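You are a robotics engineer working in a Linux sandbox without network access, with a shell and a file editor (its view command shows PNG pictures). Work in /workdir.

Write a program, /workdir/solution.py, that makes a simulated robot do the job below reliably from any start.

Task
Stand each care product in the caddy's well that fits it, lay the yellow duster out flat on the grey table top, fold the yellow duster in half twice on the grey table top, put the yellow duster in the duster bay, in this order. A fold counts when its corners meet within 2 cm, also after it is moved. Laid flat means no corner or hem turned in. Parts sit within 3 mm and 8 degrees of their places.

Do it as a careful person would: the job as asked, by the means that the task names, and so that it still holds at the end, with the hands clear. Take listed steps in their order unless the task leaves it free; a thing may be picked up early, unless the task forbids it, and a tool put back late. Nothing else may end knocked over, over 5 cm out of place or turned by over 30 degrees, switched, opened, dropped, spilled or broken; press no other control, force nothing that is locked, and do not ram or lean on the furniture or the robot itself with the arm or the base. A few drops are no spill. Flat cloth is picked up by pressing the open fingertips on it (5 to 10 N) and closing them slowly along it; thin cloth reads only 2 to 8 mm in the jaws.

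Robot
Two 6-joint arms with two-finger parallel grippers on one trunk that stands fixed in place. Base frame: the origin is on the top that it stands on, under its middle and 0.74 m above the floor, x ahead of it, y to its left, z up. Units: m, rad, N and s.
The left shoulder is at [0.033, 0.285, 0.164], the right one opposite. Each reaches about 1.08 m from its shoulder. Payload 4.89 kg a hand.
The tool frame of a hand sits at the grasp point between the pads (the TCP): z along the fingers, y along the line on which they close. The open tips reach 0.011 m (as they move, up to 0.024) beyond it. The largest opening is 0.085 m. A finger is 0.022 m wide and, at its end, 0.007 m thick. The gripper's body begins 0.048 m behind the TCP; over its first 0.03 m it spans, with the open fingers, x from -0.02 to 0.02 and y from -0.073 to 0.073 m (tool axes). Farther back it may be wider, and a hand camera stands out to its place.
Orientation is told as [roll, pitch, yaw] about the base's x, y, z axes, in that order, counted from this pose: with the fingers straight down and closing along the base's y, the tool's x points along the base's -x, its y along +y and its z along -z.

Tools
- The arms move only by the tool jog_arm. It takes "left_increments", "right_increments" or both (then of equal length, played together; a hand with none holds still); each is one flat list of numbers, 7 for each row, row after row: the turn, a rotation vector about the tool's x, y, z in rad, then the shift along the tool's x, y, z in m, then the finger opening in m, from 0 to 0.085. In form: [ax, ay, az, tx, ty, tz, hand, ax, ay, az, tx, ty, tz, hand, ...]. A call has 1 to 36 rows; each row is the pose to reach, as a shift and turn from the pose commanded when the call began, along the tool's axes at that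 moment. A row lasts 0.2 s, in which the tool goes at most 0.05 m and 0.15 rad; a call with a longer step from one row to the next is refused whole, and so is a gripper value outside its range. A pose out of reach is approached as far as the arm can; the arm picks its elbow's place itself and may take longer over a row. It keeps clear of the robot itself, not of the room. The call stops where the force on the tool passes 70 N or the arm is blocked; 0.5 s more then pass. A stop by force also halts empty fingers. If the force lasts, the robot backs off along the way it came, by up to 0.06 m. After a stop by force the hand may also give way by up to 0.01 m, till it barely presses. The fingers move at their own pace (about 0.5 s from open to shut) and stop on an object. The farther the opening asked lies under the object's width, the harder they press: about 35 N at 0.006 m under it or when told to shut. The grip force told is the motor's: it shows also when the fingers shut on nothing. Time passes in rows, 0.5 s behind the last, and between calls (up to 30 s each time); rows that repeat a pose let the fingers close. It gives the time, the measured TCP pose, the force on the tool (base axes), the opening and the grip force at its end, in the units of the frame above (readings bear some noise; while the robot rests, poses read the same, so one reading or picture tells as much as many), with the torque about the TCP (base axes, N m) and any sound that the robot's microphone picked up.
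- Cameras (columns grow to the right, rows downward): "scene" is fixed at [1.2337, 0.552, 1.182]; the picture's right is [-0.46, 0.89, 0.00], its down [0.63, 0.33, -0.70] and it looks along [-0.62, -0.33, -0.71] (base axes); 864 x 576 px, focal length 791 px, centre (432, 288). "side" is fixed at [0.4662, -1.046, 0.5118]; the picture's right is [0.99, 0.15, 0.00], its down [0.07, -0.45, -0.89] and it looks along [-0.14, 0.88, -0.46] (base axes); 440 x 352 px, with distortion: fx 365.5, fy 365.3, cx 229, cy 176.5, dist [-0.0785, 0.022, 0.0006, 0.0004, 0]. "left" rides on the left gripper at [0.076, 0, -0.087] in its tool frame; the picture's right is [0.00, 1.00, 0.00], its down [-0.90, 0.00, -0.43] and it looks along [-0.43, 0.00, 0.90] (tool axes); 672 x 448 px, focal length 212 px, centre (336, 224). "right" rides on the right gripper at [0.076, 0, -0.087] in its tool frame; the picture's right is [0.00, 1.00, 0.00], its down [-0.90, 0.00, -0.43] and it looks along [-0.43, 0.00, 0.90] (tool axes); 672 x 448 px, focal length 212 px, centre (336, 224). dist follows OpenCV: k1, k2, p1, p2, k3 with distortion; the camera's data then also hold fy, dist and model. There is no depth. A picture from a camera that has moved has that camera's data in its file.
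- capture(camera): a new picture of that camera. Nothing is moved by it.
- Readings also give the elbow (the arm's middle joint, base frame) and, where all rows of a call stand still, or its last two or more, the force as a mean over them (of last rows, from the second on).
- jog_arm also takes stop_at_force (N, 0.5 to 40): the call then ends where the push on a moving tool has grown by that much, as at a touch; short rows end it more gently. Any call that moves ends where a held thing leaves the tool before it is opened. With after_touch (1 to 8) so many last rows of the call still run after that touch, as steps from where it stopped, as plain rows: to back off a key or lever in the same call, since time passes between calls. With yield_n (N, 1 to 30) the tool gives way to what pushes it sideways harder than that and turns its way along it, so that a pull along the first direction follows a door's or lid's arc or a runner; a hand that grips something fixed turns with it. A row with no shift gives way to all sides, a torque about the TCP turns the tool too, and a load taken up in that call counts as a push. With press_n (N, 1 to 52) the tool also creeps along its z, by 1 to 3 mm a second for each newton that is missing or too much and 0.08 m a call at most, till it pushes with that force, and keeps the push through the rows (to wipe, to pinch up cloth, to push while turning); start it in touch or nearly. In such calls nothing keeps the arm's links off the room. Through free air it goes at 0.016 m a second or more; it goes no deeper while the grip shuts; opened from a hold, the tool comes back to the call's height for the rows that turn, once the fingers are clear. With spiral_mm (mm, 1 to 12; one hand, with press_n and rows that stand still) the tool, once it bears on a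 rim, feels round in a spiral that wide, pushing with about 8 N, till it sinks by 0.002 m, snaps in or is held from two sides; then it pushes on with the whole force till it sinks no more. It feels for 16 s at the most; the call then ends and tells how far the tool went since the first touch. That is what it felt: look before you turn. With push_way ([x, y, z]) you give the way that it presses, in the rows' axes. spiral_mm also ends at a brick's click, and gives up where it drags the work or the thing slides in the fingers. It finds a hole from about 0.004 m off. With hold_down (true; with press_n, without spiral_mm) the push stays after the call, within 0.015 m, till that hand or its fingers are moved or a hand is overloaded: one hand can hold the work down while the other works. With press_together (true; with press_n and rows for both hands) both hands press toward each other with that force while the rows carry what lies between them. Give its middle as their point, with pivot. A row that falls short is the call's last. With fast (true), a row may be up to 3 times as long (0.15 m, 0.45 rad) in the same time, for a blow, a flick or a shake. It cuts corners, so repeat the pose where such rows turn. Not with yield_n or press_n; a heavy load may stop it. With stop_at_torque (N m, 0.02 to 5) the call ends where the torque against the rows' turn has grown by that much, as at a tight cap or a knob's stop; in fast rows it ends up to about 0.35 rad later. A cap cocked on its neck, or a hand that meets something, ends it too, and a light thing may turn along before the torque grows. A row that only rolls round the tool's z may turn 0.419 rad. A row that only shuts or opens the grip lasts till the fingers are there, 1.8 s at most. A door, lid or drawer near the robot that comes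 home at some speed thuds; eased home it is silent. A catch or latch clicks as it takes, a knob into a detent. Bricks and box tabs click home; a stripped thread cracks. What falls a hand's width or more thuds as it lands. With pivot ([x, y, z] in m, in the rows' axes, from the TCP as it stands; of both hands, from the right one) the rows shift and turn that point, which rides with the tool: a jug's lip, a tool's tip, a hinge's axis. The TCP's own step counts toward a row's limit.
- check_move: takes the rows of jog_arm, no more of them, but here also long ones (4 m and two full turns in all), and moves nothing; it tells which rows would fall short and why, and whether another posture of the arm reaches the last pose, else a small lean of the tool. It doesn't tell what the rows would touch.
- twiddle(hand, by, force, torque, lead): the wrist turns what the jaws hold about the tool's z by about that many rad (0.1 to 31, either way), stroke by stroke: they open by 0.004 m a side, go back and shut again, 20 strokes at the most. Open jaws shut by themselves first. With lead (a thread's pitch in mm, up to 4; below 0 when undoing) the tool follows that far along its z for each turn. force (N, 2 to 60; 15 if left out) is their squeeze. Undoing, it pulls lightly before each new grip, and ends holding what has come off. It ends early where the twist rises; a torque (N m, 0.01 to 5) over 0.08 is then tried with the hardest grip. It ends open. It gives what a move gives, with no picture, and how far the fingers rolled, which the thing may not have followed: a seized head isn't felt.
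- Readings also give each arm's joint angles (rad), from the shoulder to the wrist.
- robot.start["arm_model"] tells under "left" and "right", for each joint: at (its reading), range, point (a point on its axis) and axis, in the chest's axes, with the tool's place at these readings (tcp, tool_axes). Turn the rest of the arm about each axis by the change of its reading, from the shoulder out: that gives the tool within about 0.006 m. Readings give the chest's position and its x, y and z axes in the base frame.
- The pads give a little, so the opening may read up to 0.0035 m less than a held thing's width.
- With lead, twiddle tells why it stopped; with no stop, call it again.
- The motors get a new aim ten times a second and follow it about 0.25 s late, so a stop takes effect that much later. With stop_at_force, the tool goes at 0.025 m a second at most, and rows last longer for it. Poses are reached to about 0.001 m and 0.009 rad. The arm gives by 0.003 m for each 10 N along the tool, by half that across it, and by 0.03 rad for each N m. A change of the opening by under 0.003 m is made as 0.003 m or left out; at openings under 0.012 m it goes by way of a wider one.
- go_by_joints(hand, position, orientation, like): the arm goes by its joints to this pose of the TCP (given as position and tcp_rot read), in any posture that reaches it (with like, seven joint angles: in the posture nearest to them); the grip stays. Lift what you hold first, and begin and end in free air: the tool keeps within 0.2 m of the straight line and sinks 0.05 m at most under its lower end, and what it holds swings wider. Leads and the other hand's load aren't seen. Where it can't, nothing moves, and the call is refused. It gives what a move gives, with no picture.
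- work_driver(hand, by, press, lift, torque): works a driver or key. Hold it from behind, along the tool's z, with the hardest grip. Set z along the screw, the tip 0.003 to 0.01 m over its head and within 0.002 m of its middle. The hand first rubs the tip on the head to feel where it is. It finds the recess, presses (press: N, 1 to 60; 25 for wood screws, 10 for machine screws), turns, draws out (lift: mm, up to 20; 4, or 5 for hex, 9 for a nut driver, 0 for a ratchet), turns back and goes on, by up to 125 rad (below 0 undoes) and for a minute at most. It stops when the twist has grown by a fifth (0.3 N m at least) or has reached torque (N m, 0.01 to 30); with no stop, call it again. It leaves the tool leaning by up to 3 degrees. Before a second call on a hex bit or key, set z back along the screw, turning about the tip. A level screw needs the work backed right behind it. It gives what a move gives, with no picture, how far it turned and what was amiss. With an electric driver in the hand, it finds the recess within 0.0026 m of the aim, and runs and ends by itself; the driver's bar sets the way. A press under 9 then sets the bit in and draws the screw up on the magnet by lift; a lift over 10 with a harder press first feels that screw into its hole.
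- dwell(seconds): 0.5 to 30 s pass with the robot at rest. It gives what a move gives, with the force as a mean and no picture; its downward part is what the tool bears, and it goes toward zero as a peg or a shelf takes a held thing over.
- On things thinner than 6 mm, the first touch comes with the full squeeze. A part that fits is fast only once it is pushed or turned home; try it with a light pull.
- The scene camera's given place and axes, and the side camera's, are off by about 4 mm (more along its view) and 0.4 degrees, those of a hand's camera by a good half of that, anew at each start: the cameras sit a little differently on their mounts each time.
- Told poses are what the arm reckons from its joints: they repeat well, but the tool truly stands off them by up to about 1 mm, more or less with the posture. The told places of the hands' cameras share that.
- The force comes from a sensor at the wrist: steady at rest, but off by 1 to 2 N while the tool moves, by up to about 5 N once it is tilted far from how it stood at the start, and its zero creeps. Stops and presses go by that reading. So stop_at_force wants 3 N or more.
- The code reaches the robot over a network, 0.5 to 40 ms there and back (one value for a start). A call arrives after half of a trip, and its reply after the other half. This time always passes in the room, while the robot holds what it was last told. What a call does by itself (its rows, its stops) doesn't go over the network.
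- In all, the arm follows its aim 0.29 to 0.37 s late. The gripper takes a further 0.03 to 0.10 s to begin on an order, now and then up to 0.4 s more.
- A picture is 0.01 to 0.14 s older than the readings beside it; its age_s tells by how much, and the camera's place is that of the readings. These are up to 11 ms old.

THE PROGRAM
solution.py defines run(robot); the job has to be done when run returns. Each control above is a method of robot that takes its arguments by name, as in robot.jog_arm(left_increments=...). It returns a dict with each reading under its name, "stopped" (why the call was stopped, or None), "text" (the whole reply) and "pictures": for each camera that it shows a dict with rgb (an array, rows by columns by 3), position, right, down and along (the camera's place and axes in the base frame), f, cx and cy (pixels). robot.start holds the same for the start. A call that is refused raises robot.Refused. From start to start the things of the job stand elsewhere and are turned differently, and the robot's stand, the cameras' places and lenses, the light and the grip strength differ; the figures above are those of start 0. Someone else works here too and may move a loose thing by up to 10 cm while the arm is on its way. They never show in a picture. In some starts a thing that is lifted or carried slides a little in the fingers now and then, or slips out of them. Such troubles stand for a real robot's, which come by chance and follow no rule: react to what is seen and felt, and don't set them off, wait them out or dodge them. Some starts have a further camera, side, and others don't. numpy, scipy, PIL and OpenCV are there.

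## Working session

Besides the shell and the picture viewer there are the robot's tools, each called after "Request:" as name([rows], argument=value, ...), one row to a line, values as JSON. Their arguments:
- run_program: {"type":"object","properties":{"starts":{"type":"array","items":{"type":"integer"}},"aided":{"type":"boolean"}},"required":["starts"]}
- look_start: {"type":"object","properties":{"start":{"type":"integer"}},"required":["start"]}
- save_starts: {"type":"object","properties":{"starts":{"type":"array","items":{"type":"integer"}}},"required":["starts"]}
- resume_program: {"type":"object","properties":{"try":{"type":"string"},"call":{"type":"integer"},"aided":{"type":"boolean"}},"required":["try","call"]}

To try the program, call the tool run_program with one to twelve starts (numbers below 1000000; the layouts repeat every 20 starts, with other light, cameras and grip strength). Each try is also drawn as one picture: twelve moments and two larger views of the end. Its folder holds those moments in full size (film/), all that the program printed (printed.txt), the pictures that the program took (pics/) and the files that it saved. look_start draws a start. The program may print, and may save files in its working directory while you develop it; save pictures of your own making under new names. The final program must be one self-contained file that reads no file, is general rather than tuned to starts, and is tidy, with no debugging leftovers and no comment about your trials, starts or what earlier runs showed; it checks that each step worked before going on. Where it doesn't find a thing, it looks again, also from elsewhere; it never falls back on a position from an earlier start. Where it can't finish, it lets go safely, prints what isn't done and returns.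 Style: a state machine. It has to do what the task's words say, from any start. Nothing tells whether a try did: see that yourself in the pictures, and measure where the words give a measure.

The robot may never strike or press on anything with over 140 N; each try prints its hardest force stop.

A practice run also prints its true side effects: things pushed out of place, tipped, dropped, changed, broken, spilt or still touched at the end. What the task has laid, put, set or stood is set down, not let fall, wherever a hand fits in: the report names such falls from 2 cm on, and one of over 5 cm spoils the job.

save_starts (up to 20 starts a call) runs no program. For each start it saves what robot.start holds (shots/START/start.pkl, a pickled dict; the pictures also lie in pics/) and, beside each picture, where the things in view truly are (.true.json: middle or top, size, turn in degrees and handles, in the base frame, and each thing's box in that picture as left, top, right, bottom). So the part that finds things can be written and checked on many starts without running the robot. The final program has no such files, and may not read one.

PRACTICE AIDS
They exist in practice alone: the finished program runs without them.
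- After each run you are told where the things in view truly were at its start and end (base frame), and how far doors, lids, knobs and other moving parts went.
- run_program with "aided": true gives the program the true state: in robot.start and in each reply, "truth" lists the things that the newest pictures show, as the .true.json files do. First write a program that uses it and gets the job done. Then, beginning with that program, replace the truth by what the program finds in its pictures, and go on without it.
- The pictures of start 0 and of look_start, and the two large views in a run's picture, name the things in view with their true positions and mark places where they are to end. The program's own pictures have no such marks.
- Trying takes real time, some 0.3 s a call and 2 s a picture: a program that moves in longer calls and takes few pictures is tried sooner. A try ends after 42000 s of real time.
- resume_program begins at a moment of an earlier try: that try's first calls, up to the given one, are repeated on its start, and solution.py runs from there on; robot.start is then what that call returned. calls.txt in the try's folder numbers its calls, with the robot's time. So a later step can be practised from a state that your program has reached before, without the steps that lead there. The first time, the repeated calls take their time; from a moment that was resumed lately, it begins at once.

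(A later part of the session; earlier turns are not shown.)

```bash
cd /workdir; for s in 3 6 11; do echo == $s; sed '/STATE INSPECT/q' runs/008_start$s/log.txt | grep -E "STATE (PICK|SEARCH|SET_DOWN|CHECK|RECOVER)|PRINT|CRASH|plan_transfer|missing \[[a-z]" | awk '{print substr($0,1,150)}' | uniq -f2 | head -70 | sed 's/\[\([0-9]*\)\.[0-9] c[0-9]*\] */\1 /' | tr '\n' '|' | cut -c1-3800; echo; done
```

```text
== 3
28 find 5.2s [] missing [filler stick]|28 STATE SEARCH|39 review 0.1s missing [filler stick]|39 plan_transfer 0.6s beeswax tin [3.2588, right, 0.45, [0.1497, -0.2903, 0.0467, 1.0472, 0.45, 0.0], [0.3066, 0.3307, 0.0527, 0.0005, 0.45,|39 STATE PICK|50 PRINT carry: stopped in row 8 (right hand): the held thing left the tool; the commanded pose is now the measured one|50 STATE RECOVER_PRODUCT|51 STATE SEARCH|53 review 0.1s missing [beeswax tin]|53 plan_transfer 0.2s beeswax tin [0.9361, right, 0.0, [0.2052, -0.0938, 0.0475, 0.0, -0.0, 0.0], [0.3024, 0.3307, 0.0537, -0.2613, 0.0, 0.0|53 STATE PICK|72 plan_transfer 0.3s paint pot [1.0401, right, 0.26, [0.4801, -0.4589, 0.0578, -0.0, 0.26, 0.0], [0.2562, 0.4076, 0.0642, 0.0009, 0.26, 0.0|72 STATE PICK|95 plan_transfer 0.0s filler stick [0.0733, right, 0.0, [0.5537, -0.2282, 0.0615, -0.4883, 0.0, 0.0], [0.3126, 0.4049, 0.0675, 0.0004, 0.0, |95 STATE PICK|117 plan_transfer 0.6s scratch pen [2.0978, right, -0.35, [0.2688, -0.2691, 0.0737, -0.7854, -0.35, 0.0], [0.2463, 0.3493, 0.0796, 2.8793, -|117 STATE PICK|146 review 0.1s missing [scratch pen]|146 STATE SEARCH|152 review 0.1s missing [beeswax tin, scratch pen]|152 find 0.5s [] missing [beeswax tin]|152 find 1.4s [1.5708] missing [beeswax tin]|157 review 0.1s missing [beeswax tin, scratch pen]|157 find 0.9s [] missing [scratch pen]|157 plan_transfer 0.1s scratch pen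 None|157 plan_transfer 0.1s glue bottle [0.0003, left, 0.0, [0.4854, -0.1564, 0.0599, -0.0, -0.0, 0.0], [0.3106, 0.2561, 0.0657, -0.002, 0.0, 0.0|157 STATE PICK|182 plan_transfer 0.1s scratch pen None|182 plan_transfer 0.1s oil bottle [0.0002, left, 0.0, [0.3788, -0.1947, 0.0771, -0.0, 0.0, 0.0], [0.2511, 0.2507, 0.0829, -0.0013, 0.0, 0.0|182 STATE PICK|203 plan_transfer 0.1s scratch pen None|203 plan_transfer 0.7s wax brush [3.435, left, -0.35, [0.2311, -0.3566, 0.0815, -3.4034, -0.35, 0.0], [0.2447, 0.3007, 0.0874, 1.8329, -0.3|203 STATE PICK|235 plan_transfer 0.1s scratch pen None|235 STATE CHECK_WELLS|

== 6
34 find 5.5s [] missing [paint pot]|34 STATE SEARCH|45 review 0.1s missing [paint pot]|45 find 0.2s [] missing [paint pot]|45 find 1.4s [1.5708] missing [paint pot]|49 review 0.1s missing [paint pot]|49 plan_transfer 0.3s beeswax tin [1.2426, right, 0.0, [0.4749, -0.5192, 0.0478, 0.0, -0.0, 0.0], [0.3026, 0.2297, 0.0537, 0.2601, 0.0, 0.0]|49 STATE PICK|70 plan_transfer 0.4s paint pot [1.1462, left, 0.0, [0.1327, -0.1207, 0.0586, 0.7854, 0.0, 0.0], [0.2535, 0.3069, 0.0646, -0.5256, 0.0, 0.0]|70 STATE PICK|76 review 0.1s missing [paint pot]|76 plan_transfer 0.3s paint pot [1.0746, left, -0.2, [0.1059, -0.1288, 0.058, -0.7854, -0.2, 0.0], [0.2523, 0.3049, 0.0644, 1.0452, -0.2, 0.|76 STATE PICK|82 review 0.1s missing [paint pot]|82 find 0.3s [] missing [paint pot]|82 STATE SEARCH|87 review 0.1s missing [paint pot]|87 find 0.3s [] missing [paint pot]|87 find 1.9s [1.5708] missing [paint pot]|92 review 0.1s missing [paint pot]|92 find 0.6s [] missing [paint pot]|92 find 3.4s [1.5708] missing [paint pot]|98 review 0.1s missing [paint pot]|98 find 0.6s [] missing [paint pot]|98 find 3.1s [1.5708] missing [paint pot]|98 find 5.1s [1.5708, 0.012] missing [paint pot]|98 find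 5.4s [1.15, 0] missing [paint pot]|98 find 5.7s [0.75, 0] missing [paint pot]|98 find 6.5s [0.35, 0] missing [paint pot]|98 find 5.0s [1.5708, 0.028] missing [paint pot]|132 review 0.1s missing [paint pot]|132 find 0.6s [] missing [paint pot]|132 find 3.8s [1.5708] missing [paint pot]|139 review 0.1s missing [paint pot]|139 plan_transfer 0.3s paint pot [1.1323, left, 0.0, [0.1327, -0.1206, 0.0586, 0.7854, 0.0, 0.0], [0.2535, 0.3069, 0.0646, -0.5256, 0.0, 0.0|139 STATE PICK|145 review 0.1s missing [paint pot]|145 plan_transfer 0.4s paint pot [1.0969, left, -0.2, [0.1056, -0.129, 0.0581, -0.7854, -0.2, 0.0], [0.2523, 0.3049, 0.0644, 1.0452, -0.2, 0|145 STATE PICK|150 review 0.1s missing [paint pot]|150 find 0.3s [] missing [paint pot]|150 STATE SEARCH|155 review 0.1s missing [paint pot]|155 plan_transfer 0.1s paint pot [0.5574, left, 0.0, [0.1049, -0.1165, 0.0586, -0.5236, -0.0, 0.0], [0.2535, 0.3069, 0.0646, -0.5256, 0.0, 0|155 STATE PICK|161 review 0.1s missing [paint pot]|161 plan_transfer 0.1s paint pot [0.0788, left, 0.0, [0.0963, -0.1014, 0.0582, 0.0, 0.0, 0.0], [0.2535, 0.3069, 0.0646, -0.5256, 0.0, 0.0]]|161 STATE PICK|163 find 0.3s [] missing [paint pot]|163 STATE SEARCH|168 review 0.1s missing [paint pot]|168 find 0.3s [] missing [paint pot]|168 find 1.9s [1.5708] missing [paint pot]|172 review 0.1s missing [paint pot]|172 find 0.6s [] missing [paint pot]|172 find 3.3s [1.5708] missing [paint pot]|180 review 0.0s missing [paint pot]|180 find 0.7s [] missing [paint pot]|180 find 3.3s [1.5708] missing [paint pot]|180 find 5.1s [1.5708, 0.012] missing [paint pot]|180 find 5.4s [1.15, 0] missing [paint pot]|180 find 5.8s [0.75, 0] missing [paint pot]|180 find 6.3s [0.35, 0] missing [paint pot]|180 find 5.1s [1.5708, 0.028] missing [paint pot]|214 review 0.1s missing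 [paint pot]|214 find 0.6s [] missing [paint pot]|214 find 3.9s [1.5708] missing [paint pot]|221 review 0.1s missing [paint pot]|221 plan_transfer 0.3s paint pot [1.1646, left, 0.0, [0.1327, -0.1209, 0.0586, 0.7854, 0.0, 0.0], [0.2535, 0.3069, 0.0646, -0.5256, 0.0, 0.0|221 STATE PICK|

== 11
35 STATE SEARCH|35 plan_transfer 0.5s beeswax tin [1.4149, left, 0.0, [0.412, -0.1505, 0.0471, 0.7854, -0.0, 0.0], [0.2548, 0.2792, 0.0537, 0.0011, 0.0, 0.0|35 STATE PICK|65 plan_transfer 0.5s paint pot [1.9071, left, 0.45, [0.2937, -0.2626, 0.057, -0.0, 0.45, 0.0], [0.208, 0.3531, 0.0634, -0.5284, 0.45, 0.0]]|65 STATE PICK|70 review 0.1s missing [paint pot]|70 plan_transfer 0.8s paint pot None|70 plan_transfer 0.1s paint pot [0.4785, right, 0.0, [0.1979, -0.2453, 0.0584, -0.5236, 0.0, 0.0], [0.4, -0.1, 0.0586, -0.0, 0.0, 0.0]]|70 STATE PICK|83 STATE SET_DOWN|89 plan_transfer 0.5s paint pot [2.1027, left, -0.35, [0.3963, -0.1014, 0.0579, -0.004, -0.35, 0.0], [0.2047, 0.3518, 0.0639, 1.8278, -0.35,|89 STATE PICK|112 plan_transfer 0.0s filler stick [0.4964, left, 0.0, [0.4052, -0.2183, 0.0617, 0.1731, -0.0, 0.0], [0.2628, 0.3526, 0.0675, 3.1363, 0.0, |112 STATE PICK|155 plan_transfer 0.9s scratch pen None|155 plan_transfer 0.6s scratch pen [2.6873, right, -0.35, [0.203, -0.3649, 0.0737, -2.8798, -0.35, 0.0], [0.355, -0.14, 0.0736, 0.0, -0.35, |155 STATE PICK|174 STATE SET_DOWN|179 plan_transfer 0.5s scratch pen [1.433, left, -0.2, [0.3575, -0.1404, 0.0742, 0.0, -0.2, 0.0], [0.1918, 0.2979, 0.0802, 1.2996, -0.2, 0.0|179 STATE PICK|202 plan_transfer 0.1s glue bottle [0.0018, left, 0.0, [0.4503, -0.3169, 0.06, 0.0, 0.0, 0.0], [0.261, 0.2044, 0.0657, -0.0118, 0.0, 0.0]]|202 STATE PICK|228 plan_transfer 0.5s oil bottle [1.7329, left, -0.35, [0.4081, -0.4733, 0.0764, -1.309, -0.35, 0.0], [0.1971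, 0.1975, 0.0821, 0.2528, -0.|228 STATE PICK|254 review 0.1s missing [filler stick]|254 STATE SEARCH|256 review 0.1s missing [beeswax tin, filler stick]|256 find 0.6s [] missing [beeswax tin]|256 plan_transfer 0.4s beeswax tin [3.1868, left, 0.95, [0.2375, -0.0756, 0.036, 0.3014, -0.6208, 0.0], [0.3679, -0.14, 0.0436, 0.0, 0.95, |256 STATE PICK|262 find 0.3s [] missing [beeswax tin]|262 STATE SEARCH|266 review 0.1s missing [beeswax tin]|266 find 0.3s [] missing [beeswax tin]|266 find 1.2s [1.5708] missing [beeswax tin]|270 review 0.0s missing [beeswax tin]|270 find 0.6s [] missing [beeswax tin]|270 find 2.2s [1.5708] missing [beeswax tin]|276 review 0.0s missing [beeswax tin]|276 find 0.6s [] missing [beeswax tin]|276 find 2.4s [1.5708] missing [beeswax tin]|276 find 3.6s [1.5708, 0.012] missing [beeswax tin]|276 find 4.0s [1.15, 0] missing [beeswax tin]|276 find 4.4s [0.75, 0] missing [beeswax tin]|276 find 5.0s [0.35, 0] missing [beeswax tin]|276 find 3.6s [1.5708, 0.028] missing [beeswax tin]|302 review 0.0s missing [beeswax tin]|302 find 0.6s [] missing [beeswax tin]|302 find 2.6s [1.5708] missing [beeswax tin]|308 review 0.1s missing [beeswax tin]|308 find 0.6s [] missing [beeswax tin]|308 find 2.5s [1.5708] missing [beeswax tin]|313 review 0.0s missing [beeswax tin]|313 find 0.6s [] missing [beeswax tin]|313 find 2.0s [1.5708] missing [beeswax tin]|319 review 0.1s missing [beeswax tin]|319 find 0.5s [] missing [beeswax tin]|319 find 1.3s [1.5708] missing [beeswax tin]|323 review 0.0s missing [beeswax tin]|323 find 0.6s [] missing [beeswax tin]|323 find 2.3s [1.5708] missing [beeswax tin]|328 review 0.1s missing [beeswax tin, filler stick]|328 find 1.4s [] missing [filler stick]|328 find 2.8s [1.5708] missing [filler stick]|335 review 0.0s missing [filler stick]|335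 find 0.8s [] missing [filler stick]|335 find 2.6s [1.5708] missing [filler stick]|340 review 0.1s missing [filler stick]|340 plan_transfer 0.1s filler stick [0.9352, left, 0.0, [0.2652, 0.3603, 0.089, 3.1009, -0.0, 0.0], [0.2637, 0.3519, 0.0675, 3.1338, 0.0, 0|340 STATE PICK|
```

```bash
cd /workdir && ls && wc -l src/* exp/*.py && cat build.sh && cat src/00_head.py src/10_arms.py src/20_things.py
```

```text
__pycache__
build.sh
caps.py
close.py
exp
lint.py
looks.py
old
pics
runs
seq.py
shots
show.py
solution.py
src
start0
tools.py
v
vt.py
    68 src/00_head.py
   149 src/10_arms.py
   238 src/20_things.py
   191 src/30_motion.py
    93 src/40_pictures.py
   127 src/42_fit.py
   122 src/43_products.py
   142 src/44_outline.py
   121 src/50_plan.py
   170 src/55_pinch.py
   144 src/60_scene.py
   289 src/70_stock.py
   252 src/80_duster.py
    76 src/90_job.py
    59 exp/base0.py
    79 exp/c1.py
   213 exp/c2.py
    23 exp/cdev.py
    82 exp/dev.py
    21 exp/e1.py
    31 exp/e2.py
    77 exp/e3.py
     6 exp/m1.py
     8 exp/m2.py
    33 exp/mock.py
    39 exp/t_cadgeo.py
    12 exp/t_cal.py
    26 exp/t_cloth.py
    18 exp/t_col.py
    12 exp/t_f2.py
    12 exp/t_find.py
    11 exp/t_flat.py
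    27 exp/t_held.py
    16 exp/t_hue.py
    22 exp/t_lying.py
    26 exp/t_plan.py
    34 exp/t_prof.py
    19 exp/t_ways.py
    37 exp/v8.py
  3125 total
#!/bin/bash
cat src/[0-9]*.py "$@" > solution.py; python3 -m py_compile solution.py
"""Stand seven care products in their wells, then spread, fold and stow a duster.

The job is a state machine (class Job, at the end). Below it lie a model of the
two arms, a motion layer, and the picture analysis for caddy, products and cloth.

A pose is the array [x, y, z, yaw, pitch, roll] of a hand's grasp point in the
base frame. Its yaw is not wrapped: it stays within half a turn of the arm's
heading, so that a straight line between two poses never winds up the wrist.
"""
import itertools
import math
import time
from collections import Counter, deque
from dataclasses import dataclass, replace
from enum import Enum, auto
from functools import cached_property

import cv2
import numpy as np
from scipy import ndimage
from scipy.spatial.transform import Rotation

HANDS = ("left", "right")
OTHER = {"left": "right", "right": "left"}
UP = np.array([0.0, 0.0, 1.0])
OPEN = 0.085


class Trouble(Exception):
    """A step has not worked; the state machine decides how to go on."""


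def norm(v):
    return np.linalg.norm(v, axis=-1)


def unit(v):
    v = np.asarray(v, float)
    return v / np.maximum(norm(v), 1e-9)[..., None]


def dot(a, b):
    return (a * b).sum(-1)


def wrap(angle, period=2 * math.pi):
    return (angle + period / 2) % period - period / 2


def bearing(v):
    v = np.asarray(v)
    return np.arctan2(v[..., 1], v[..., 0])


def direction(angle):
    return np.stack([np.cos(angle), np.sin(angle)], -1)


def across(v):
    """The plane vector v turned left by a right angle."""
    return np.stack([-v[..., 1], v[..., 0]], -1)


def at_height(xy, z):
    xy = np.asarray(xy, float)[..., :2]
    return np.concatenate([xy, np.broadcast_to(z, xy.shape[:-1])[..., None]], -1)


# ---------------------------------------------------------------- the arms

UPPER_ARM, FOREARM, WRIST_LINK, TOOL_LENGTH = 0.425, 0.392, 0.1, 0.242
SHOULDER_SIDE, FOREARM_SIDE, WRIST_SIDE = 0.138, 0.007, 0.134
WRIST_TURN = 2.95
FINGERS_DOWN = np.diag([-1.0, 1.0, -1.0])
MAST = [((0.0, 0.0, 0.03), (-0.02, 0.0, 0.09), 3, 0.048),
        ((-0.02, 0.0, 0.10), (-0.24, 0.0, 1.0), 24, 0.030)]


def make_pose(place, yaw=0.0, pitch=0.0, roll=0.0):
    place = np.asarray(place, float)
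    parts = np.broadcast_arrays(place[..., 0], place[..., 1], place[..., 2], yaw, pitch, roll)
    return np.stack(parts, -1)


def moved(pose, shift=(0.0, 0.0, 0.0), z=None):
    pose = np.array(pose, float)
    pose[..., :len(shift)] += shift
    if z is not None:
        pose[..., 2] = z
    return pose


def tool_axes(pose):
    pose = np.asarray(pose, float)
    turn = Rotation.from_euler("ZYX", pose.reshape(-1, 6)[:, 3:]).as_matrix()
    return (turn @ FINGERS_DOWN).reshape(pose.shape[:-1] + (3, 3))


def tip_length(opening):
    """How far the fingertips reach beyond the grasp point."""
    return math.sqrt(0.0571 ** 2 - (opening / 2 - 0.0049) ** 2) - 0.0325


def strung(links):
    """Balls (centres, radii) along links given as (start, end, count, radius)."""
    centres = [np.linspace(a, b, n, axis=-2) for a, b, n, _ in links]
    radii = [np.full(n, r) for _, _, n, r in links]
    return np.concatenate(centres, -2), np.concatenate(radii)


def joined(*balls):
    return np.concatenate([c for c, _ in balls], -2), np.concatenate([r for _, r in balls])


def ball_gap(a, b):
    """The least distance between two sets of balls."""
    (p, r), (q, s) = a, b
    square = dot(p, p)[..., None] + dot(q, q)[..., None, :] - 2 * p @ np.swapaxes(q, -1, -2)
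    return (np.sqrt(np.maximum(square, 0)) - r[:, None] - s).min((-1, -2))


def carried(balls, pose):
    """Balls given in the tool frame, with the tool at this pose."""
    return pose[..., None, :3] + balls[0] @ np.swapaxes(tool_axes(pose), -1, -2), balls[1]


def bottom(balls):
    return (balls[0][..., 2] - balls[1]).min(-1)


def finger_balls(opening):
    """Both fingers with their links, in the tool frame."""
    half, tip = opening / 2, tip_length(opening)
    knuckle = (0.055 + 0.008 * opening / OPEN, -0.063 - 0.024 * opening / OPEN)
    links = []
    for x, y in itertools.product((-1, 1), repeat=2):
        pad, joint = y * (half + 0.0035), (0.007 * x, y * (half + 0.024), tip - 0.051)
        links += [((0.007 * x, pad, tip - 0.004), (0.007 * x, pad, tip - 0.034), 4, 0.005),
                  ((0.007 * x, y * (half + 0.010), tip - 0.040), joint, 2, 0.009),
                  (joint, (0.007 * x, y * knuckle[0], knuckle[1]), 3, 0.011),
                  ((0.013 * x, y * (half + 0.008), tip - 0.046), (0.013 * x, y * 0.014, -0.075), 3, 0.008)]
    return strung(links)


PALM = strung([((0, -0.028, -0.068), (0, 0.028, -0.068), 3, 0.021),
               ((0, 0, -0.105), (0, 0, -0.20), 4, 0.042),
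               ((-0.046, -0.01, -0.092), (-0.046, 0.01, -0.092), 2, 0.022),
               ((0.055, 0, -0.108), (0.080, 0, -0.094), 2, 0.020)])


class Arm:
    """Closed-form kinematics of one arm, elbow up, for one pose or many."""

    def __init__(self, start, hand):
        self.foot = np.add(start["chest position"], start["arm_model"][hand]["point"][0])
        self.inward = -1.0 if hand == "left" else 1.0

    def heading(self, pose):
        wrist = pose[..., :3] - TOOL_LENGTH * tool_axes(pose)[..., 2] - self.foot
        side = np.arcsin(WRIST_SIDE / np.maximum(norm(wrist[..., :2]), WRIST_SIDE))
        return bearing(wrist) - self.inward * side

    def unwound(self, pose):
        pose = np.array(pose, float)
        heading = self.heading(pose)
        pose[..., 3] = heading + wrap(pose[..., 3] - heading)
        return pose

    def body(self, pose, opening):
        """The arm's parts as balls, and the slack (m) left to its reach and joints."""
        pose = np.asarray(pose, float)
        axes, heading = tool_axes(pose), self.heading(pose)
        fingers = axes[..., 2]
        ahead = at_height(direction(heading), 0.0)
        side = self.inward * np.cross(UP, ahead)
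        link = unit(np.cross(fingers, self.inward * side))
        wrist = pose[..., :3] - TOOL_LENGTH * fingers
        bend = wrist - WRIST_LINK * link
        out, high = dot(bend - self.foot, ahead), bend[..., 2] - self.foot[2]
        span = np.hypot(out, high)
        cosine = (UPPER_ARM ** 2 + span ** 2 - FOREARM ** 2) / (2 * UPPER_ARM * np.maximum(span, 1e-3))
        lean = np.arctan2(out, high) - np.arccos(np.clip(cosine, -1, 1))
        foot = np.broadcast_to(self.foot, ahead.shape)
        elbow = foot + UPPER_ARM * (np.sin(lean)[..., None] * ahead + np.cos(lean)[..., None] * UP)
        end = bend - (WRIST_SIDE - FOREARM_SIDE) * side
        slack = np.minimum.reduce([
            UPPER_ARM + FOREARM - 0.006 - span, span - 0.14, 0.2 * (lean + 1.55),
            norm((wrist - self.foot)[..., :2]) - WRIST_SIDE - 0.015,
            0.2 * (WRIST_TURN - np.abs(pose[..., 3] - heading))])
        return {
            "slack": slack,
            "fingers": carried(finger_balls(opening), pose),
            "palm": carried(PALM, pose),
            "wrist": strung([(wrist, wrist - 0.02 * fingers, 2, 0.046),
                             (wrist, bend - 0.02 * link, 4, 0.044),
                             (bend, end - 0.02 * side, 4, 0.044)]),
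            "forearm": strung([(end, elbow + FOREARM_SIDE * side, 10, 0.047)]),
            "trunk": strung([(foot - 0.15 * UP, foot - 0.11 * UP, 2, 0.076),
                             (foot - 0.06 * UP, foot + 0.02 * UP, 3, 0.064),
                             (foot, foot + 0.165 * side, 5, 0.064),
                             (foot + SHOULDER_SIDE * side, elbow + SHOULDER_SIDE * side, 11, 0.056),
                             (elbow, elbow + 0.165 * side, 4, 0.064)]),
        }


def whole(body):
    return joined(*(body[part] for part in ("fingers", "palm", "wrist", "forearm", "trunk")))


def own_gap(body):
    """The room that an arm keeps from its limits, from itself, from the mast and from the table."""
    hand = joined(body["fingers"], body["palm"])
    return np.minimum.reduce([body["slack"] + 0.02, ball_gap(joined(hand, body["wrist"]), body["trunk"]),
                              ball_gap(hand, body["forearm"]), ball_gap(whole(body), strung(MAST)),
                              bottom(body["fingers"]) + 0.04, bottom(joined(body["palm"], body["wrist"])) + 0.005])


# ---------------------------------------------------------------- the things


@dataclass
class Wire:
    """Points on a solid's edges, each with its tangent and the normals of the two faces there.

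    An edge that is not sharp shows only where it is part of the silhouette.
    """
    points: np.ndarray
    tangents: np.ndarray
    faces: np.ndarray
    sharp: np.ndarray

    @classmethod
    def of(cls, pieces):
        pieces = [np.broadcast_arrays(*(np.asarray(part, float) for part in piece)) for piece in pieces]
        points, tangents, first, second, sharp = map(np.concatenate, zip(*pieces))
        return cls(points, tangents, np.array([first, second]), sharp[:, 0] > 0)

    def shown(self, eyes):
        first, second = (eyes @ faces.T > dot(faces, self.points) for faces in self.faces)
        return (first != second) | (first & self.sharp)


def line(a, b, first, second, sharp=True, step=0.004):
    """A straight piece of a wire."""
    a, b = np.asarray(a, float), np.asarray(b, float)
    count = max(1, round(norm(b - a) / step))
    return a + (np.arange(count)[:, None] + 0.5) / count * (b - a), (b - a) / count, first, second, sharp


def ring(middle, radius, square, first, second, sharp=True, step=0.004):
    """A round or square piece of a wire; its two faces are given as (outward, upward)."""
    count = 4 * max(3, round(radius * math.pi / 2 / step))
    share = (np.arange(count) + 0.5) / count
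    out = at_height(direction((np.floor(4 * share) / 4 if square else share) * 2 * math.pi), 0.0)
    along = np.cross(UP, out)
    points = middle + radius * (out + square * along * (8 * share[:, None] % 2 - 1))
    tangents = along * radius * (8 if square else 2 * math.pi) / count
    return points, tangents, first[0] * out + first[1] * UP, second[0] * out + second[1] * UP, sharp


@dataclass(frozen=True)
class Kind:
    """A product. Its profile lists (height, radius, colour from there on) in mm from the foot up."""
    name: str
    grip_height: float
    well: tuple
    well_radius: float
    profile: tuple
    square: bool = False

    @cached_property
    def outline(self):
        return np.array([row[:2] for row in self.profile]) / 1000

    @property
    def height(self):
        return self.outline[-1, 0]

    @property
    def radius(self):
        return self.outline[:, 1].max()

    @property
    def width(self):
        return 2 * float(np.interp(self.grip_height, *self.outline.T))

    @cached_property
    def faces(self):
        """The normals (outward, upward) of the bottom, of each band and of the top."""
        rise, widening = unit(np.diff(self.outline, axis=0)).T
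        return np.vstack([(0, -1), np.column_stack([rise, -widening]), (0, 1)])

    @cached_property
    def wire(self):
        colours = [row[2] for row in self.profile]
        pieces = []
        for i, (height, radius) in enumerate(self.outline):
            sharp = i + 1 == len(colours) or (i > 0 and colours[i] != colours[i - 1])
            pieces.append(ring(height * UP, radius, self.square, *self.faces[i:i + 2], sharp))
        half = math.pi / (4 if self.square else 20)
        for (low, r0), (top, r1), (out, up) in zip(self.outline, self.outline[1:], self.faces[1:]):
            for angle in np.arange(half, 2 * math.pi, 2 * half) if top - low > 0.004 else ():
                spoke = direction(angle) * (math.sqrt(2) if self.square else 1.0)
                sides = [at_height(out * direction(angle + turn), up) for turn in (-half, half)]
                pieces.append(line(at_height(r0 * spoke, low), at_height(r1 * spoke, top), *sides, False, 0.007))
        return Wire.of(pieces)

    @cached_property
    def skin(self):
        """Patches of the surface: places, normals scaled by their share of their colour, colour numbers."""
        rows = []
        edges = np.vstack([self.outline, (self.height, 0.0)])
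        for a, b, face, (_, _, colour) in zip(edges, edges[1:], self.faces[1:], self.profile):
            count = round(norm(b - a) / 0.012 + 0.2)
            for share, angle in itertools.product((np.arange(count) + 0.5) / max(count, 1), range(8)):
                height, radius = a + share * (b - a)
                out = direction(math.pi / 2 * (angle // 2) if self.square else math.pi / 4 * angle)
                area = norm(b - a) / count * radius
                rows.append([*radius * out, height, *area * face[0] * out, area * face[1], list(COLOURS).index(colour)])
        points, normals, colours = np.split(np.array(rows), [3, 6], 1)
        colours = colours[:, 0].astype(int)
        return points, normals / np.bincount(colours, norm(normals))[colours, None], colours


# Middle and spread of log(red / green), log(blue / green) and log(green), with the table's grey as white.
COLOURS = {
    "gold": ((0.2, -0.6, 0.0), (0.13, 0.25, 0.7)),
    "sage": ((-0.11, -0.03, -0.45), (0.06, 0.09, 0.5)),
    "steel": ((0.0, 0.02, 0.0), (0.08, 0.08, 0.8)),
    "amber": ((0.33, -0.52, -0.4), (0.1, 0.16, 0.65)),
    "blue": ((-0.22, 0.44, -0.7), (0.2, 0.2, 0.8)),
    "white": ((0.0, 0.0, 0.1), (0.07, 0.07, 0.55)),
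    "red": ((0.95, -0.05, -1.05), (0.33, 0.16, 0.6)),
    "brown": ((0.45, -0.5, -0.95), (0.17, 0.33, 0.5)),
    "black": ((0.04, 0.0, -1.1), (0.1, 0.1, 0.6)),
    "beech": ((0.19, -0.3, -0.4), (0.08, 0.11, 0.5)),
    "bristle": ((0.07, -0.19, 0.0), (0.08, 0.09, 0.7)),
}
KINDS = (
    Kind("beeswax tin", 0.038, (0.023, 0.0), 0.0285,
         ((0, 26.5, "gold"), (1, 27.7, "gold"), (40.5, 28.1, "gold"), (43, 26.3, "gold"))),
    Kind("paint pot", 0.047, (-0.026, 0.077), 0.024,
         ((0, 21.2, "sage"), (2.5, 23, "sage"), (51, 23.2, "steel"), (59, 23.3, "steel"))),
    Kind("filler stick", 0.047, (0.033, 0.074), 0.0096,
         ((0, 7.9, "amber"), (1, 8.9, "amber"), (59, 8.9, "amber"), (60, 7.9, "amber")), square=True),
    Kind("scratch pen", 0.060, (-0.038, 0.020), 0.009,
         ((0, 7, "blue"), (1.5, 8.2, "blue"), (73, 8.3, "blue"), (75, 7, "blue"))),
    Kind("glue bottle", 0.046, (0.031, -0.0738), 0.0155,
         ((0, 13.8, "white"), (1.8, 15.1, "white"), (54.5, 15.1, "white"), (63, 7.8, "red"),
          (72, 7.7, "red"), (88, 2.8, "red"))),
    Kind("oil bottle", 0.064, (-0.029, -0.0798), 0.0195,
         ((0, 17.3, "brown"), (1.5, 18.7, "brown"), (74.5, 18.8, "brown"), (88.4, 12, "black"),
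          (102, 12.2, "black"), (105, 11.5, "black"))),
    Kind("wax brush", 0.068, (-0.037, -0.025), 0.0115,
         ((0, 9.6, "beech"), (1, 10.9, "beech"), (59, 11.2, "steel"), (77.5, 11.5, "bristle"),
          (98, 12.3, "bristle"), (106, 9, "bristle"))),
)
BLOCK_HALF, BLOCK_TOP, WELL_FLOOR = (0.06, 0.11), 0.0275, 0.006
BAY_MIDDLE, BAY_HALF, BAY_FLOOR = (0.162, 0.0), (0.102, 0.104), 0.006
WALL, WALL_TOP = 0.006, 0.0345


def turned_axes(yaw, tilt=0.0):
    return tool_axes(make_pose((0, 0, 0), yaw, tilt)) @ FINGERS_DOWN


def box_distance(*beyond):
    beyond = np.stack(beyond, -1)
    return norm(np.maximum(beyond, 0)) + np.minimum(beyond.max(-1), 0)


@dataclass
class Product:
    """Where a product is: the middle of its foot, and the yaw and tilt of its axis."""
    kind: Kind
    origin: np.ndarray
    yaw: float = 0.0
    tilt: float = 0.0

    @cached_property
    def axes(self):
        return turned_axes(self.yaw, self.tilt)

    @property
    def wire(self):
        return self.kind.wire

    @property
    def upright(self):
        return abs(self.tilt) < 0.3

    @property
    def middle(self):
        return self.point(self.kind.height / 2)

    def point(self, height):
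        return self.origin + height * self.axes[..., 2]

    def distance(self, points):
        local = (points - self.origin) @ self.axes
        out = np.abs(local[..., :2]).max(-1) if self.kind.square else norm(local[..., :2])
        high = local[..., 2]
        return box_distance(out - np.interp(high, *self.kind.outline.T), np.maximum(high - self.kind.height, -high))


def caddy_wire():
    (back, side), front = BLOCK_HALF, BAY_MIDDLE[0] + BAY_HALF[0]
    x, y = np.eye(3)[:2]
    pieces = [ring((*kind.well, BLOCK_TOP), kind.well_radius, kind.square, (0, 1), (-1, 0)) for kind in KINDS]
    for z, flat in ((BLOCK_TOP, UP), (0.0, -UP)):
        pieces.append(line((-back, -side, z), (-back, side, z), flat, -x))
        pieces += [line((-back, s * side, z), (back, s * side, z), flat, s * y) for s in (-1, 1)]
    for z, flat, inset in ((WALL_TOP, UP, 0.0), (0.0, -UP, 0.0), (WALL_TOP, UP, WALL)):
        out, end, half = (-1 if inset else 1), front + WALL - inset, side - inset
        pieces.append(line((end, -half, z), (end, half, z), flat, out * x, step=0.008))
        pieces += [line((back, s * half, z), (end, s * half, z), flat, out * s * y, step=0.008) for s in (-1, 1)]
    return Wire.of(pieces)


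@dataclass
class Caddy:
    """The caddy's frame: on the table under the middle of its block of wells, x towards the bay."""
    origin: np.ndarray
    yaw: float
    wire = caddy_wire()

    @cached_property
    def axes(self):
        return turned_axes(self.yaw)

    def to_base(self, points):
        return self.origin + np.asarray(points) @ self.axes.T

    def seat(self, kind):
        return Product(kind, self.to_base([*kind.well, WELL_FLOOR]), self.yaw)

    def distance(self, points):
        x, y, z = np.moveaxis((points - self.origin) @ self.axes, -1, 0)
        block = box_distance(np.abs(x) - BLOCK_HALF[0], np.abs(y) - BLOCK_HALF[1], z - BLOCK_TOP)
        bay = box_distance(np.abs(x - BAY_MIDDLE[0]) - BAY_HALF[0], np.abs(y) - BAY_HALF[1])
        return np.minimum(block, box_distance(np.abs(bay - WALL / 2) - WALL / 2, z - WALL_TOP))

    def footprint(self, points):
        """How far points lie outside the caddy, seen from above."""
        x, y, _ = np.moveaxis((at_height(points, 0.0) - self.origin) @ self.axes, -1, 0)
        front = BAY_MIDDLE[0] + BAY_HALF[0] + WALL
        return box_distance(np.maximum(x - front, -BLOCK_HALF[0] - x), np.abs(y) - BLOCK_HALF[1])


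def room_gap(balls, things):
    centres, radii = balls
    gaps = [(thing.distance(centres) - radii).min(-1) for thing in things]
    return np.minimum.reduce(gaps + [np.full(centres.shape[:-2], 1.0)])
```

```bash
cd /workdir && cat src/30_motion.py src/40_pictures.py
```

```text
# ---------------------------------------------------------------- moving

ROWS_PER_CALL, ROW_SHIFT, ROW_TURN = 36, 0.045, 0.135
OWN_MARGIN, ARMS_MARGIN = 0.012, 0.02
GIVE_PER_NEWTON = 0.0003
PARKING = {"left": make_pose([[0.50, 0.50, 0.40]]),
           "right": make_pose([[0.50, -0.50, 0.40], [0.53, -0.42, 0.40], [0.56, -0.34, 0.40], [0.58, -0.26, 0.40]])}


def row_count(a, b, step=ROW_SHIFT):
    turn = Rotation.from_matrix(tool_axes(a).T @ tool_axes(b)).magnitude()
    turn = max(turn, norm(b[3:] - a[3:]))
    return max(1, math.ceil(norm(b[:3] - a[:3]) / step - 1e-6), math.ceil(turn / ROW_TURN))


def traced(poses, step=ROW_SHIFT):
    """All rows along straight lines through these poses, the first included."""
    lines = [np.linspace(a, b, row_count(a, b, step) + 1)[1:] for a, b in zip(poses, poses[1:])]
    return np.concatenate([np.asarray(poses[:1], float)] + lines)


class Hands:
    """Drives the two hands and keeps track of what they were told."""

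    def __init__(self, robot):
        self.robot = robot
        self.arm = {hand: Arm(robot.start, hand) for hand in HANDS}
        self.reading = dict(robot.start)
        self.aim = {hand: self.pose(hand) for hand in HANDS}
        self.opening = {hand: min(self.width(hand), OPEN) for hand in HANDS}
        self.parked = {hand: PARKING[hand][0] for hand in HANDS}
        self.load = dict.fromkeys(HANDS)
        self.out_of_reach = []

    def pose(self, hand):
        roll, pitch, yaw = self.reading[f"{hand}_tcp_rot"]
        return self.arm[hand].unwound(make_pose(self.reading[f"{hand}_position"], yaw, pitch, roll))

    def width(self, hand):
        return self.reading[f"{hand}_width"]

    def body(self, hand, pose=None):
        return self.arm[hand].body(self.aim[hand] if pose is None else pose, self.opening[hand])

    def call(self, name, **arguments):
        try:
            reply = getattr(self.robot, name)(**arguments)
        except self.robot.Refused as refusal:
            raise Trouble(f"{name} was refused: {refusal}") from refusal
        self.reading.update(reply)
        return reply

    def increments(self, hand, poses, openings):
        axes = tool_axes(self.aim[hand])
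        turns = Rotation.from_matrix(axes.T @ tool_axes(poses)).as_rotvec()
        shifts = (poses[:, :3] - self.aim[hand][:3]) @ axes
        return np.column_stack([turns, shifts, np.clip(openings, 0, OPEN)]).ravel().tolist()

    def play(self, rows, openings=None, **options):
        """Play rows of poses for one hand or both; tells why they stopped, or None."""
        count = len(next(iter(rows.values())))
        openings = {hand: np.broadcast_to((openings or {}).get(hand, self.opening[hand]), count)
                    for hand in rows}
        for first in range(0, count, ROWS_PER_CALL):
            part = slice(first, first + ROWS_PER_CALL)
            lists = {f"{hand}_increments": self.increments(hand, np.asarray(poses[part]), openings[hand][part])
                     for hand, poses in rows.items()}
            stopped = self.call("jog_arm", **lists, **options)["stopped"]
            for hand, poses in rows.items():
                self.aim[hand], self.opening[hand] = np.array(poses[part][-1]), float(openings[hand][part][-1])
                self.follow(hand, 0.0 if stopped or "press_n" in options else 0.006)
                push = options.get("press_n", 0.0) * tool_axes(self.aim[hand]) @ options.get("push_way", UP)
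                self.aim[hand][:3] += GIVE_PER_NEWTON * push
            if stopped:
                return stopped
        return None

    def follow(self, hand, tolerance):
        """Take the aim from the readings where the rows no longer tell it."""
        pose = self.pose(hand)
        if norm(pose[3:] - self.aim[hand][3:]) > 0.03:
            self.aim[hand] = pose
        elif norm(pose[:3] - self.aim[hand][:3]) >= tolerance:
            self.aim[hand][:3] = pose[:3]

    def move(self, paths, step=ROW_SHIFT, openings=None, **options):
        """Go through lists of poses, the hands in step; tells why it stopped, or None."""
        paths = {hand: [self.aim[hand], *np.reshape(path, (-1, 6))] for hand, path in paths.items()}
        rows = {hand: [] for hand in paths}
        for leg in range(1, max(map(len, paths.values()))):
            ends = {hand: (path[min(leg, len(path)) - 1], path[min(leg, len(path) - 1)])
                    for hand, path in paths.items()}
            count = max(row_count(a, b, step) for a, b in ends.values())
            for hand, (a, b) in ends.items():
                rows[hand] += list(np.linspace(a, b, count + 1)[1:])
        return self.play(rows, openings, **options)

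    def go(self, paths, step=ROW_SHIFT, openings=None):
        """A move through free air, which has to arrive."""
        stopped = self.move(paths, step, openings)
        if stopped:
            raise Trouble(stopped)
        for hand, path in paths.items():
            goal = np.reshape(path, (-1, 6))[-1]
            if norm(self.pose(hand)[:3] - goal[:3]) > 0.012 or norm(self.pose(hand)[3:] - goal[3:]) > 0.06:
                self.out_of_reach.append((hand, goal))
                raise Trouble(f"the {hand} hand fell short")

    def grip(self, openings):
        return self.play({hand: [self.aim[hand]] for hand in openings}, openings)

    def rise(self, height):
        """Draw each hand that is lower straight up to this height."""
        for hand in HANDS:
            if self.aim[hand][2] < height - 0.005:
                self.move({hand: moved(self.aim[hand], z=height)})

    def reachable(self, hand, poses):
        """Which poses are not like one that this hand has fallen short of."""
        fine = np.ones(poses.shape[:-1], bool)
        for goal in (goal for tried, goal in self.out_of_reach if tried == hand):
            off = poses - goal
            fine &= (norm(off[..., :3]) > 0.04) | (np.abs(off[..., 3]) > 0.45) | (norm(off[..., 4:]) > 0.12)
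        return fine

    def gap(self, hand, poses, opening, things, other=None):
        """The room that each pose leaves; below zero it must not be used."""
        body = self.arm[hand].body(poses, opening)
        balls = whole(body)
        gaps = [own_gap(body) - OWN_MARGIN, room_gap(balls, things),
                ball_gap(balls, whole(self.body(OTHER[hand], other))) - ARMS_MARGIN]
        if self.load[hand] is not None:
            gaps.append(room_gap(carried(self.load[hand], poses), things))
        return np.minimum.reduce(gaps)

    def route(self, hand, goal, things, lowest=0.0):
        """The shortest of a few simple ways to a pose that keeps clear, or None."""
        start, ways = self.aim[hand], [[goal]]
        for z in (0.0, 0.16, 0.22, 0.32, 0.42):
            z = max(z, start[2], goal[2], lowest)
            first, last = moved(start, z=z), moved(goal, z=z)
            ways.append([first, last, goal])
            for x, share in itertools.product((0.36, 0.48), (0.15, 0.5, 0.85)):
                via = first + share * (last - first)
                via[0] = max(via[0], x)
                ways += [[via, goal], [first, via, last, goal]]
        ends = self.gap(hand, np.array([start, goal]), self.opening[hand], things)
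        for way in sorted(ways, key=lambda way: len(traced([start] + way))):
            poses = traced([start] + way, 0.02)
            travelled = np.minimum(norm(poses[:, :2] - start[:2]), norm(poses[:, :2] - goal[:2]))
            needed = np.minimum(0.012, min(ends[0], max(ends[1], 0.0)) - 0.001 + 0.3 * travelled)
            if poses[travelled > 0.001, 2].min(initial=1.0) >= lowest - 1e-6:
                if (self.gap(hand, poses, self.opening[hand], things) >= needed).all():
                    return way
        return None

    def travel(self, hand, goal, things, opening=None, lowest=0.0):
        goal = self.arm[hand].unwound(goal)
        way = self.route(hand, goal, things, lowest)
        if way is None:
            self.out_of_reach.append((hand, goal))
            raise Trouble(f"no clear way for the {hand} hand")
        self.go({hand: way}, openings=None if opening is None else {hand: opening})

    def choose_parking(self, things):
        for hand, poses in PARKING.items():
            gaps = room_gap(whole(self.body(hand, poses)), things)
            self.parked[hand] = poses[np.argmax(np.minimum(gaps, 0.015))]

    def arrange(self, goals, things, openings=None, lowest=0.0):
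        """Bring the hands to these poses and park a hand that has none: together if that is clear, else in turn."""
        goals = {hand: self.arm[hand].unwound(goals.get(hand, self.parked[hand])) for hand in HANDS}
        openings = {hand: (openings or {}).get(hand, OPEN) for hand in HANDS}
        count = max(row_count(self.aim[hand], goals[hand], 0.02) for hand in HANDS)
        lines = {hand: np.linspace(self.aim[hand], goals[hand], count + 1) for hand in HANDS}
        gaps = [self.gap(hand, lines[hand], max(openings[hand], self.opening[hand]), things, lines[OTHER[hand]])
                for hand in HANDS]
        if np.min(gaps) > 0.008 and min(line[:, 2].min() for line in lines.values()) >= lowest:
            self.go(goals, openings=openings)
            return
        waiting = [hand for hand in HANDS if norm(self.aim[hand] - goals[hand]) > 0.005]
        if len(waiting) == 2 and all(self.route(hand, goals[hand], things, lowest) is None for hand in HANDS):
            for hand in sorted(HANDS, key=lambda hand: self.route(hand, self.parked[hand], things, lowest) is None):
                self.travel(hand, self.parked[hand], things, lowest=lowest)
        waiting.sort(key=lambda hand: (self.route(hand, goals[hand], things, lowest) is None, -goals[hand][2]))
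        for hand in waiting:
            self.travel(hand, goals[hand], things, openings[hand], lowest)
        if any(abs(openings[hand] - self.opening[hand]) > 0.002 for hand in HANDS):
            self.grip(openings)


# ---------------------------------------------------------------- pictures


def sampled(image, pixels):
    """The image's values at these pixels, interpolated; zero outside it."""
    flat = np.float32(pixels).reshape(-1, 2)
    padded = np.resize(flat, (max(1, -(-len(flat) // 1024)), 1024, 2))
    values = cv2.remap(image, padded, None, cv2.INTER_LINEAR).reshape(-1, *image.shape[2:])
    return values[:len(flat)].reshape(pixels.shape[:-1] + image.shape[2:])


def blurred(image, sigma):
    return cv2.GaussianBlur(image, (0, 0), sigma)


class Picture:
    """A hand camera's picture, with the table's grey as its white and the arms masked."""

    def __init__(self, shot, arms, mount=np.zeros(6)):
        self.shot = shot
        self.focal, self.centre = shot["f"], np.array([shot["cx"], shot["cy"]]) - 0.5
        self.remount(mount)
        rgb = np.asarray(shot["rgb"], np.float32) + 2
        size = rgb.shape[1::-1]
        pixels = np.stack(np.meshgrid(*(np.arange(1.5, n, 4) for n in size)), -1)
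        hidden = self.covered(self.rays(pixels), arms)
        self.free = np.float32(cv2.resize(np.float32(~hidden), size) > 0.75)
        self.colour = rgb / self.table_grey(rgb[2::4, 2::4], self.on_plane(pixels, 0.0), ~hidden)

    def remount(self, mount):
        """Set the camera's place and axes, corrected by a turn and a shift in its own frame."""
        told = np.array([self.shot[key] for key in ("right", "down", "along")])
        self.axes = Rotation.from_rotvec(mount[:3]).as_matrix() @ told
        self.place = self.shot["position"] + mount[3:] @ told

    def covered(self, rays, balls):
        centres, radii = balls[0] - self.place, balls[1]
        reach = dot(centres, centres) - radii ** 2
        ahead = (reach > 0.02 ** 2) & (centres @ self.axes[2] > 0)
        return (np.float32(rays) @ np.float32(centres[ahead] / np.sqrt(reach[ahead, None])).T > 1).any(-1)

    @staticmethod
    def table_grey(rgb, places, free):
        dull = rgb.min(-1) > 0.68 * rgb.max(-1)
        near = (np.abs(places[..., 0] - 0.28) < 0.25) & (np.abs(places[..., 1]) < 0.55)
        samples = rgb[free & dull & near & (rgb.mean(-1) > 60)]
        return np.median(samples if len(samples) > 200 else rgb[free], 0)

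    def project(self, points):
        local = (points - self.place) @ self.axes.T
        return self.centre + self.focal * local[..., :2] / np.maximum(local[..., 2:], 1e-3)

    def rays(self, pixels):
        return unit(at_height((pixels - self.centre) / self.focal, 1.0) @ self.axes)

    def on_plane(self, pixels, z):
        rays = self.rays(pixels)
        return self.place + rays * ((self.place[2] - z) / np.maximum(-rays[..., 2:], 1e-3))

    def sees(self, pixels):
        return sampled(self.free, pixels) > 0.99

    @cached_property
    def tints(self):
        """log(red / green), log(blue / green) and log(green) for each pixel."""
        red, green, blue = np.moveaxis(np.log(blurred(self.colour, 0.7) + 0.02), -1, 0)
        return np.dstack([red - green, blue - green, green])

    @cached_property
    def slopes(self):
        """How fast brightness and colour change across and down the picture, in shade as in light."""
        smooth = blurred(self.colour, 0.7)
        level = blurred(self.colour, 2.0) + 0.08
        slopes = []
        for order in ((1, 0), (0, 1)):
            slope = cv2.Scharr(smooth, cv2.CV_32F, *order) / (32 * level)
            grey = slope.mean(-1, keepdims=True)
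            slopes.append(grey + 2.0 * (slope - grey))
        return slopes

    @cached_property
    def grain(self):
        """The edges as a field: twice their direction, with a length of one where they are clear."""
        x, y = self.slopes
        field = np.dstack([dot(y, y) - dot(x, x), -2 * dot(x, y)])
        return blurred(field / (dot(x, x) + dot(y, y) + 0.004)[..., None], 0.8)


def yellowness(colour):
    """Near 0 for the table, up to 0.3 for oak, over 0.4 for the duster."""
    return 1 - colour[..., 2] / np.maximum(colour[..., :2].min(-1), 0.05)
```

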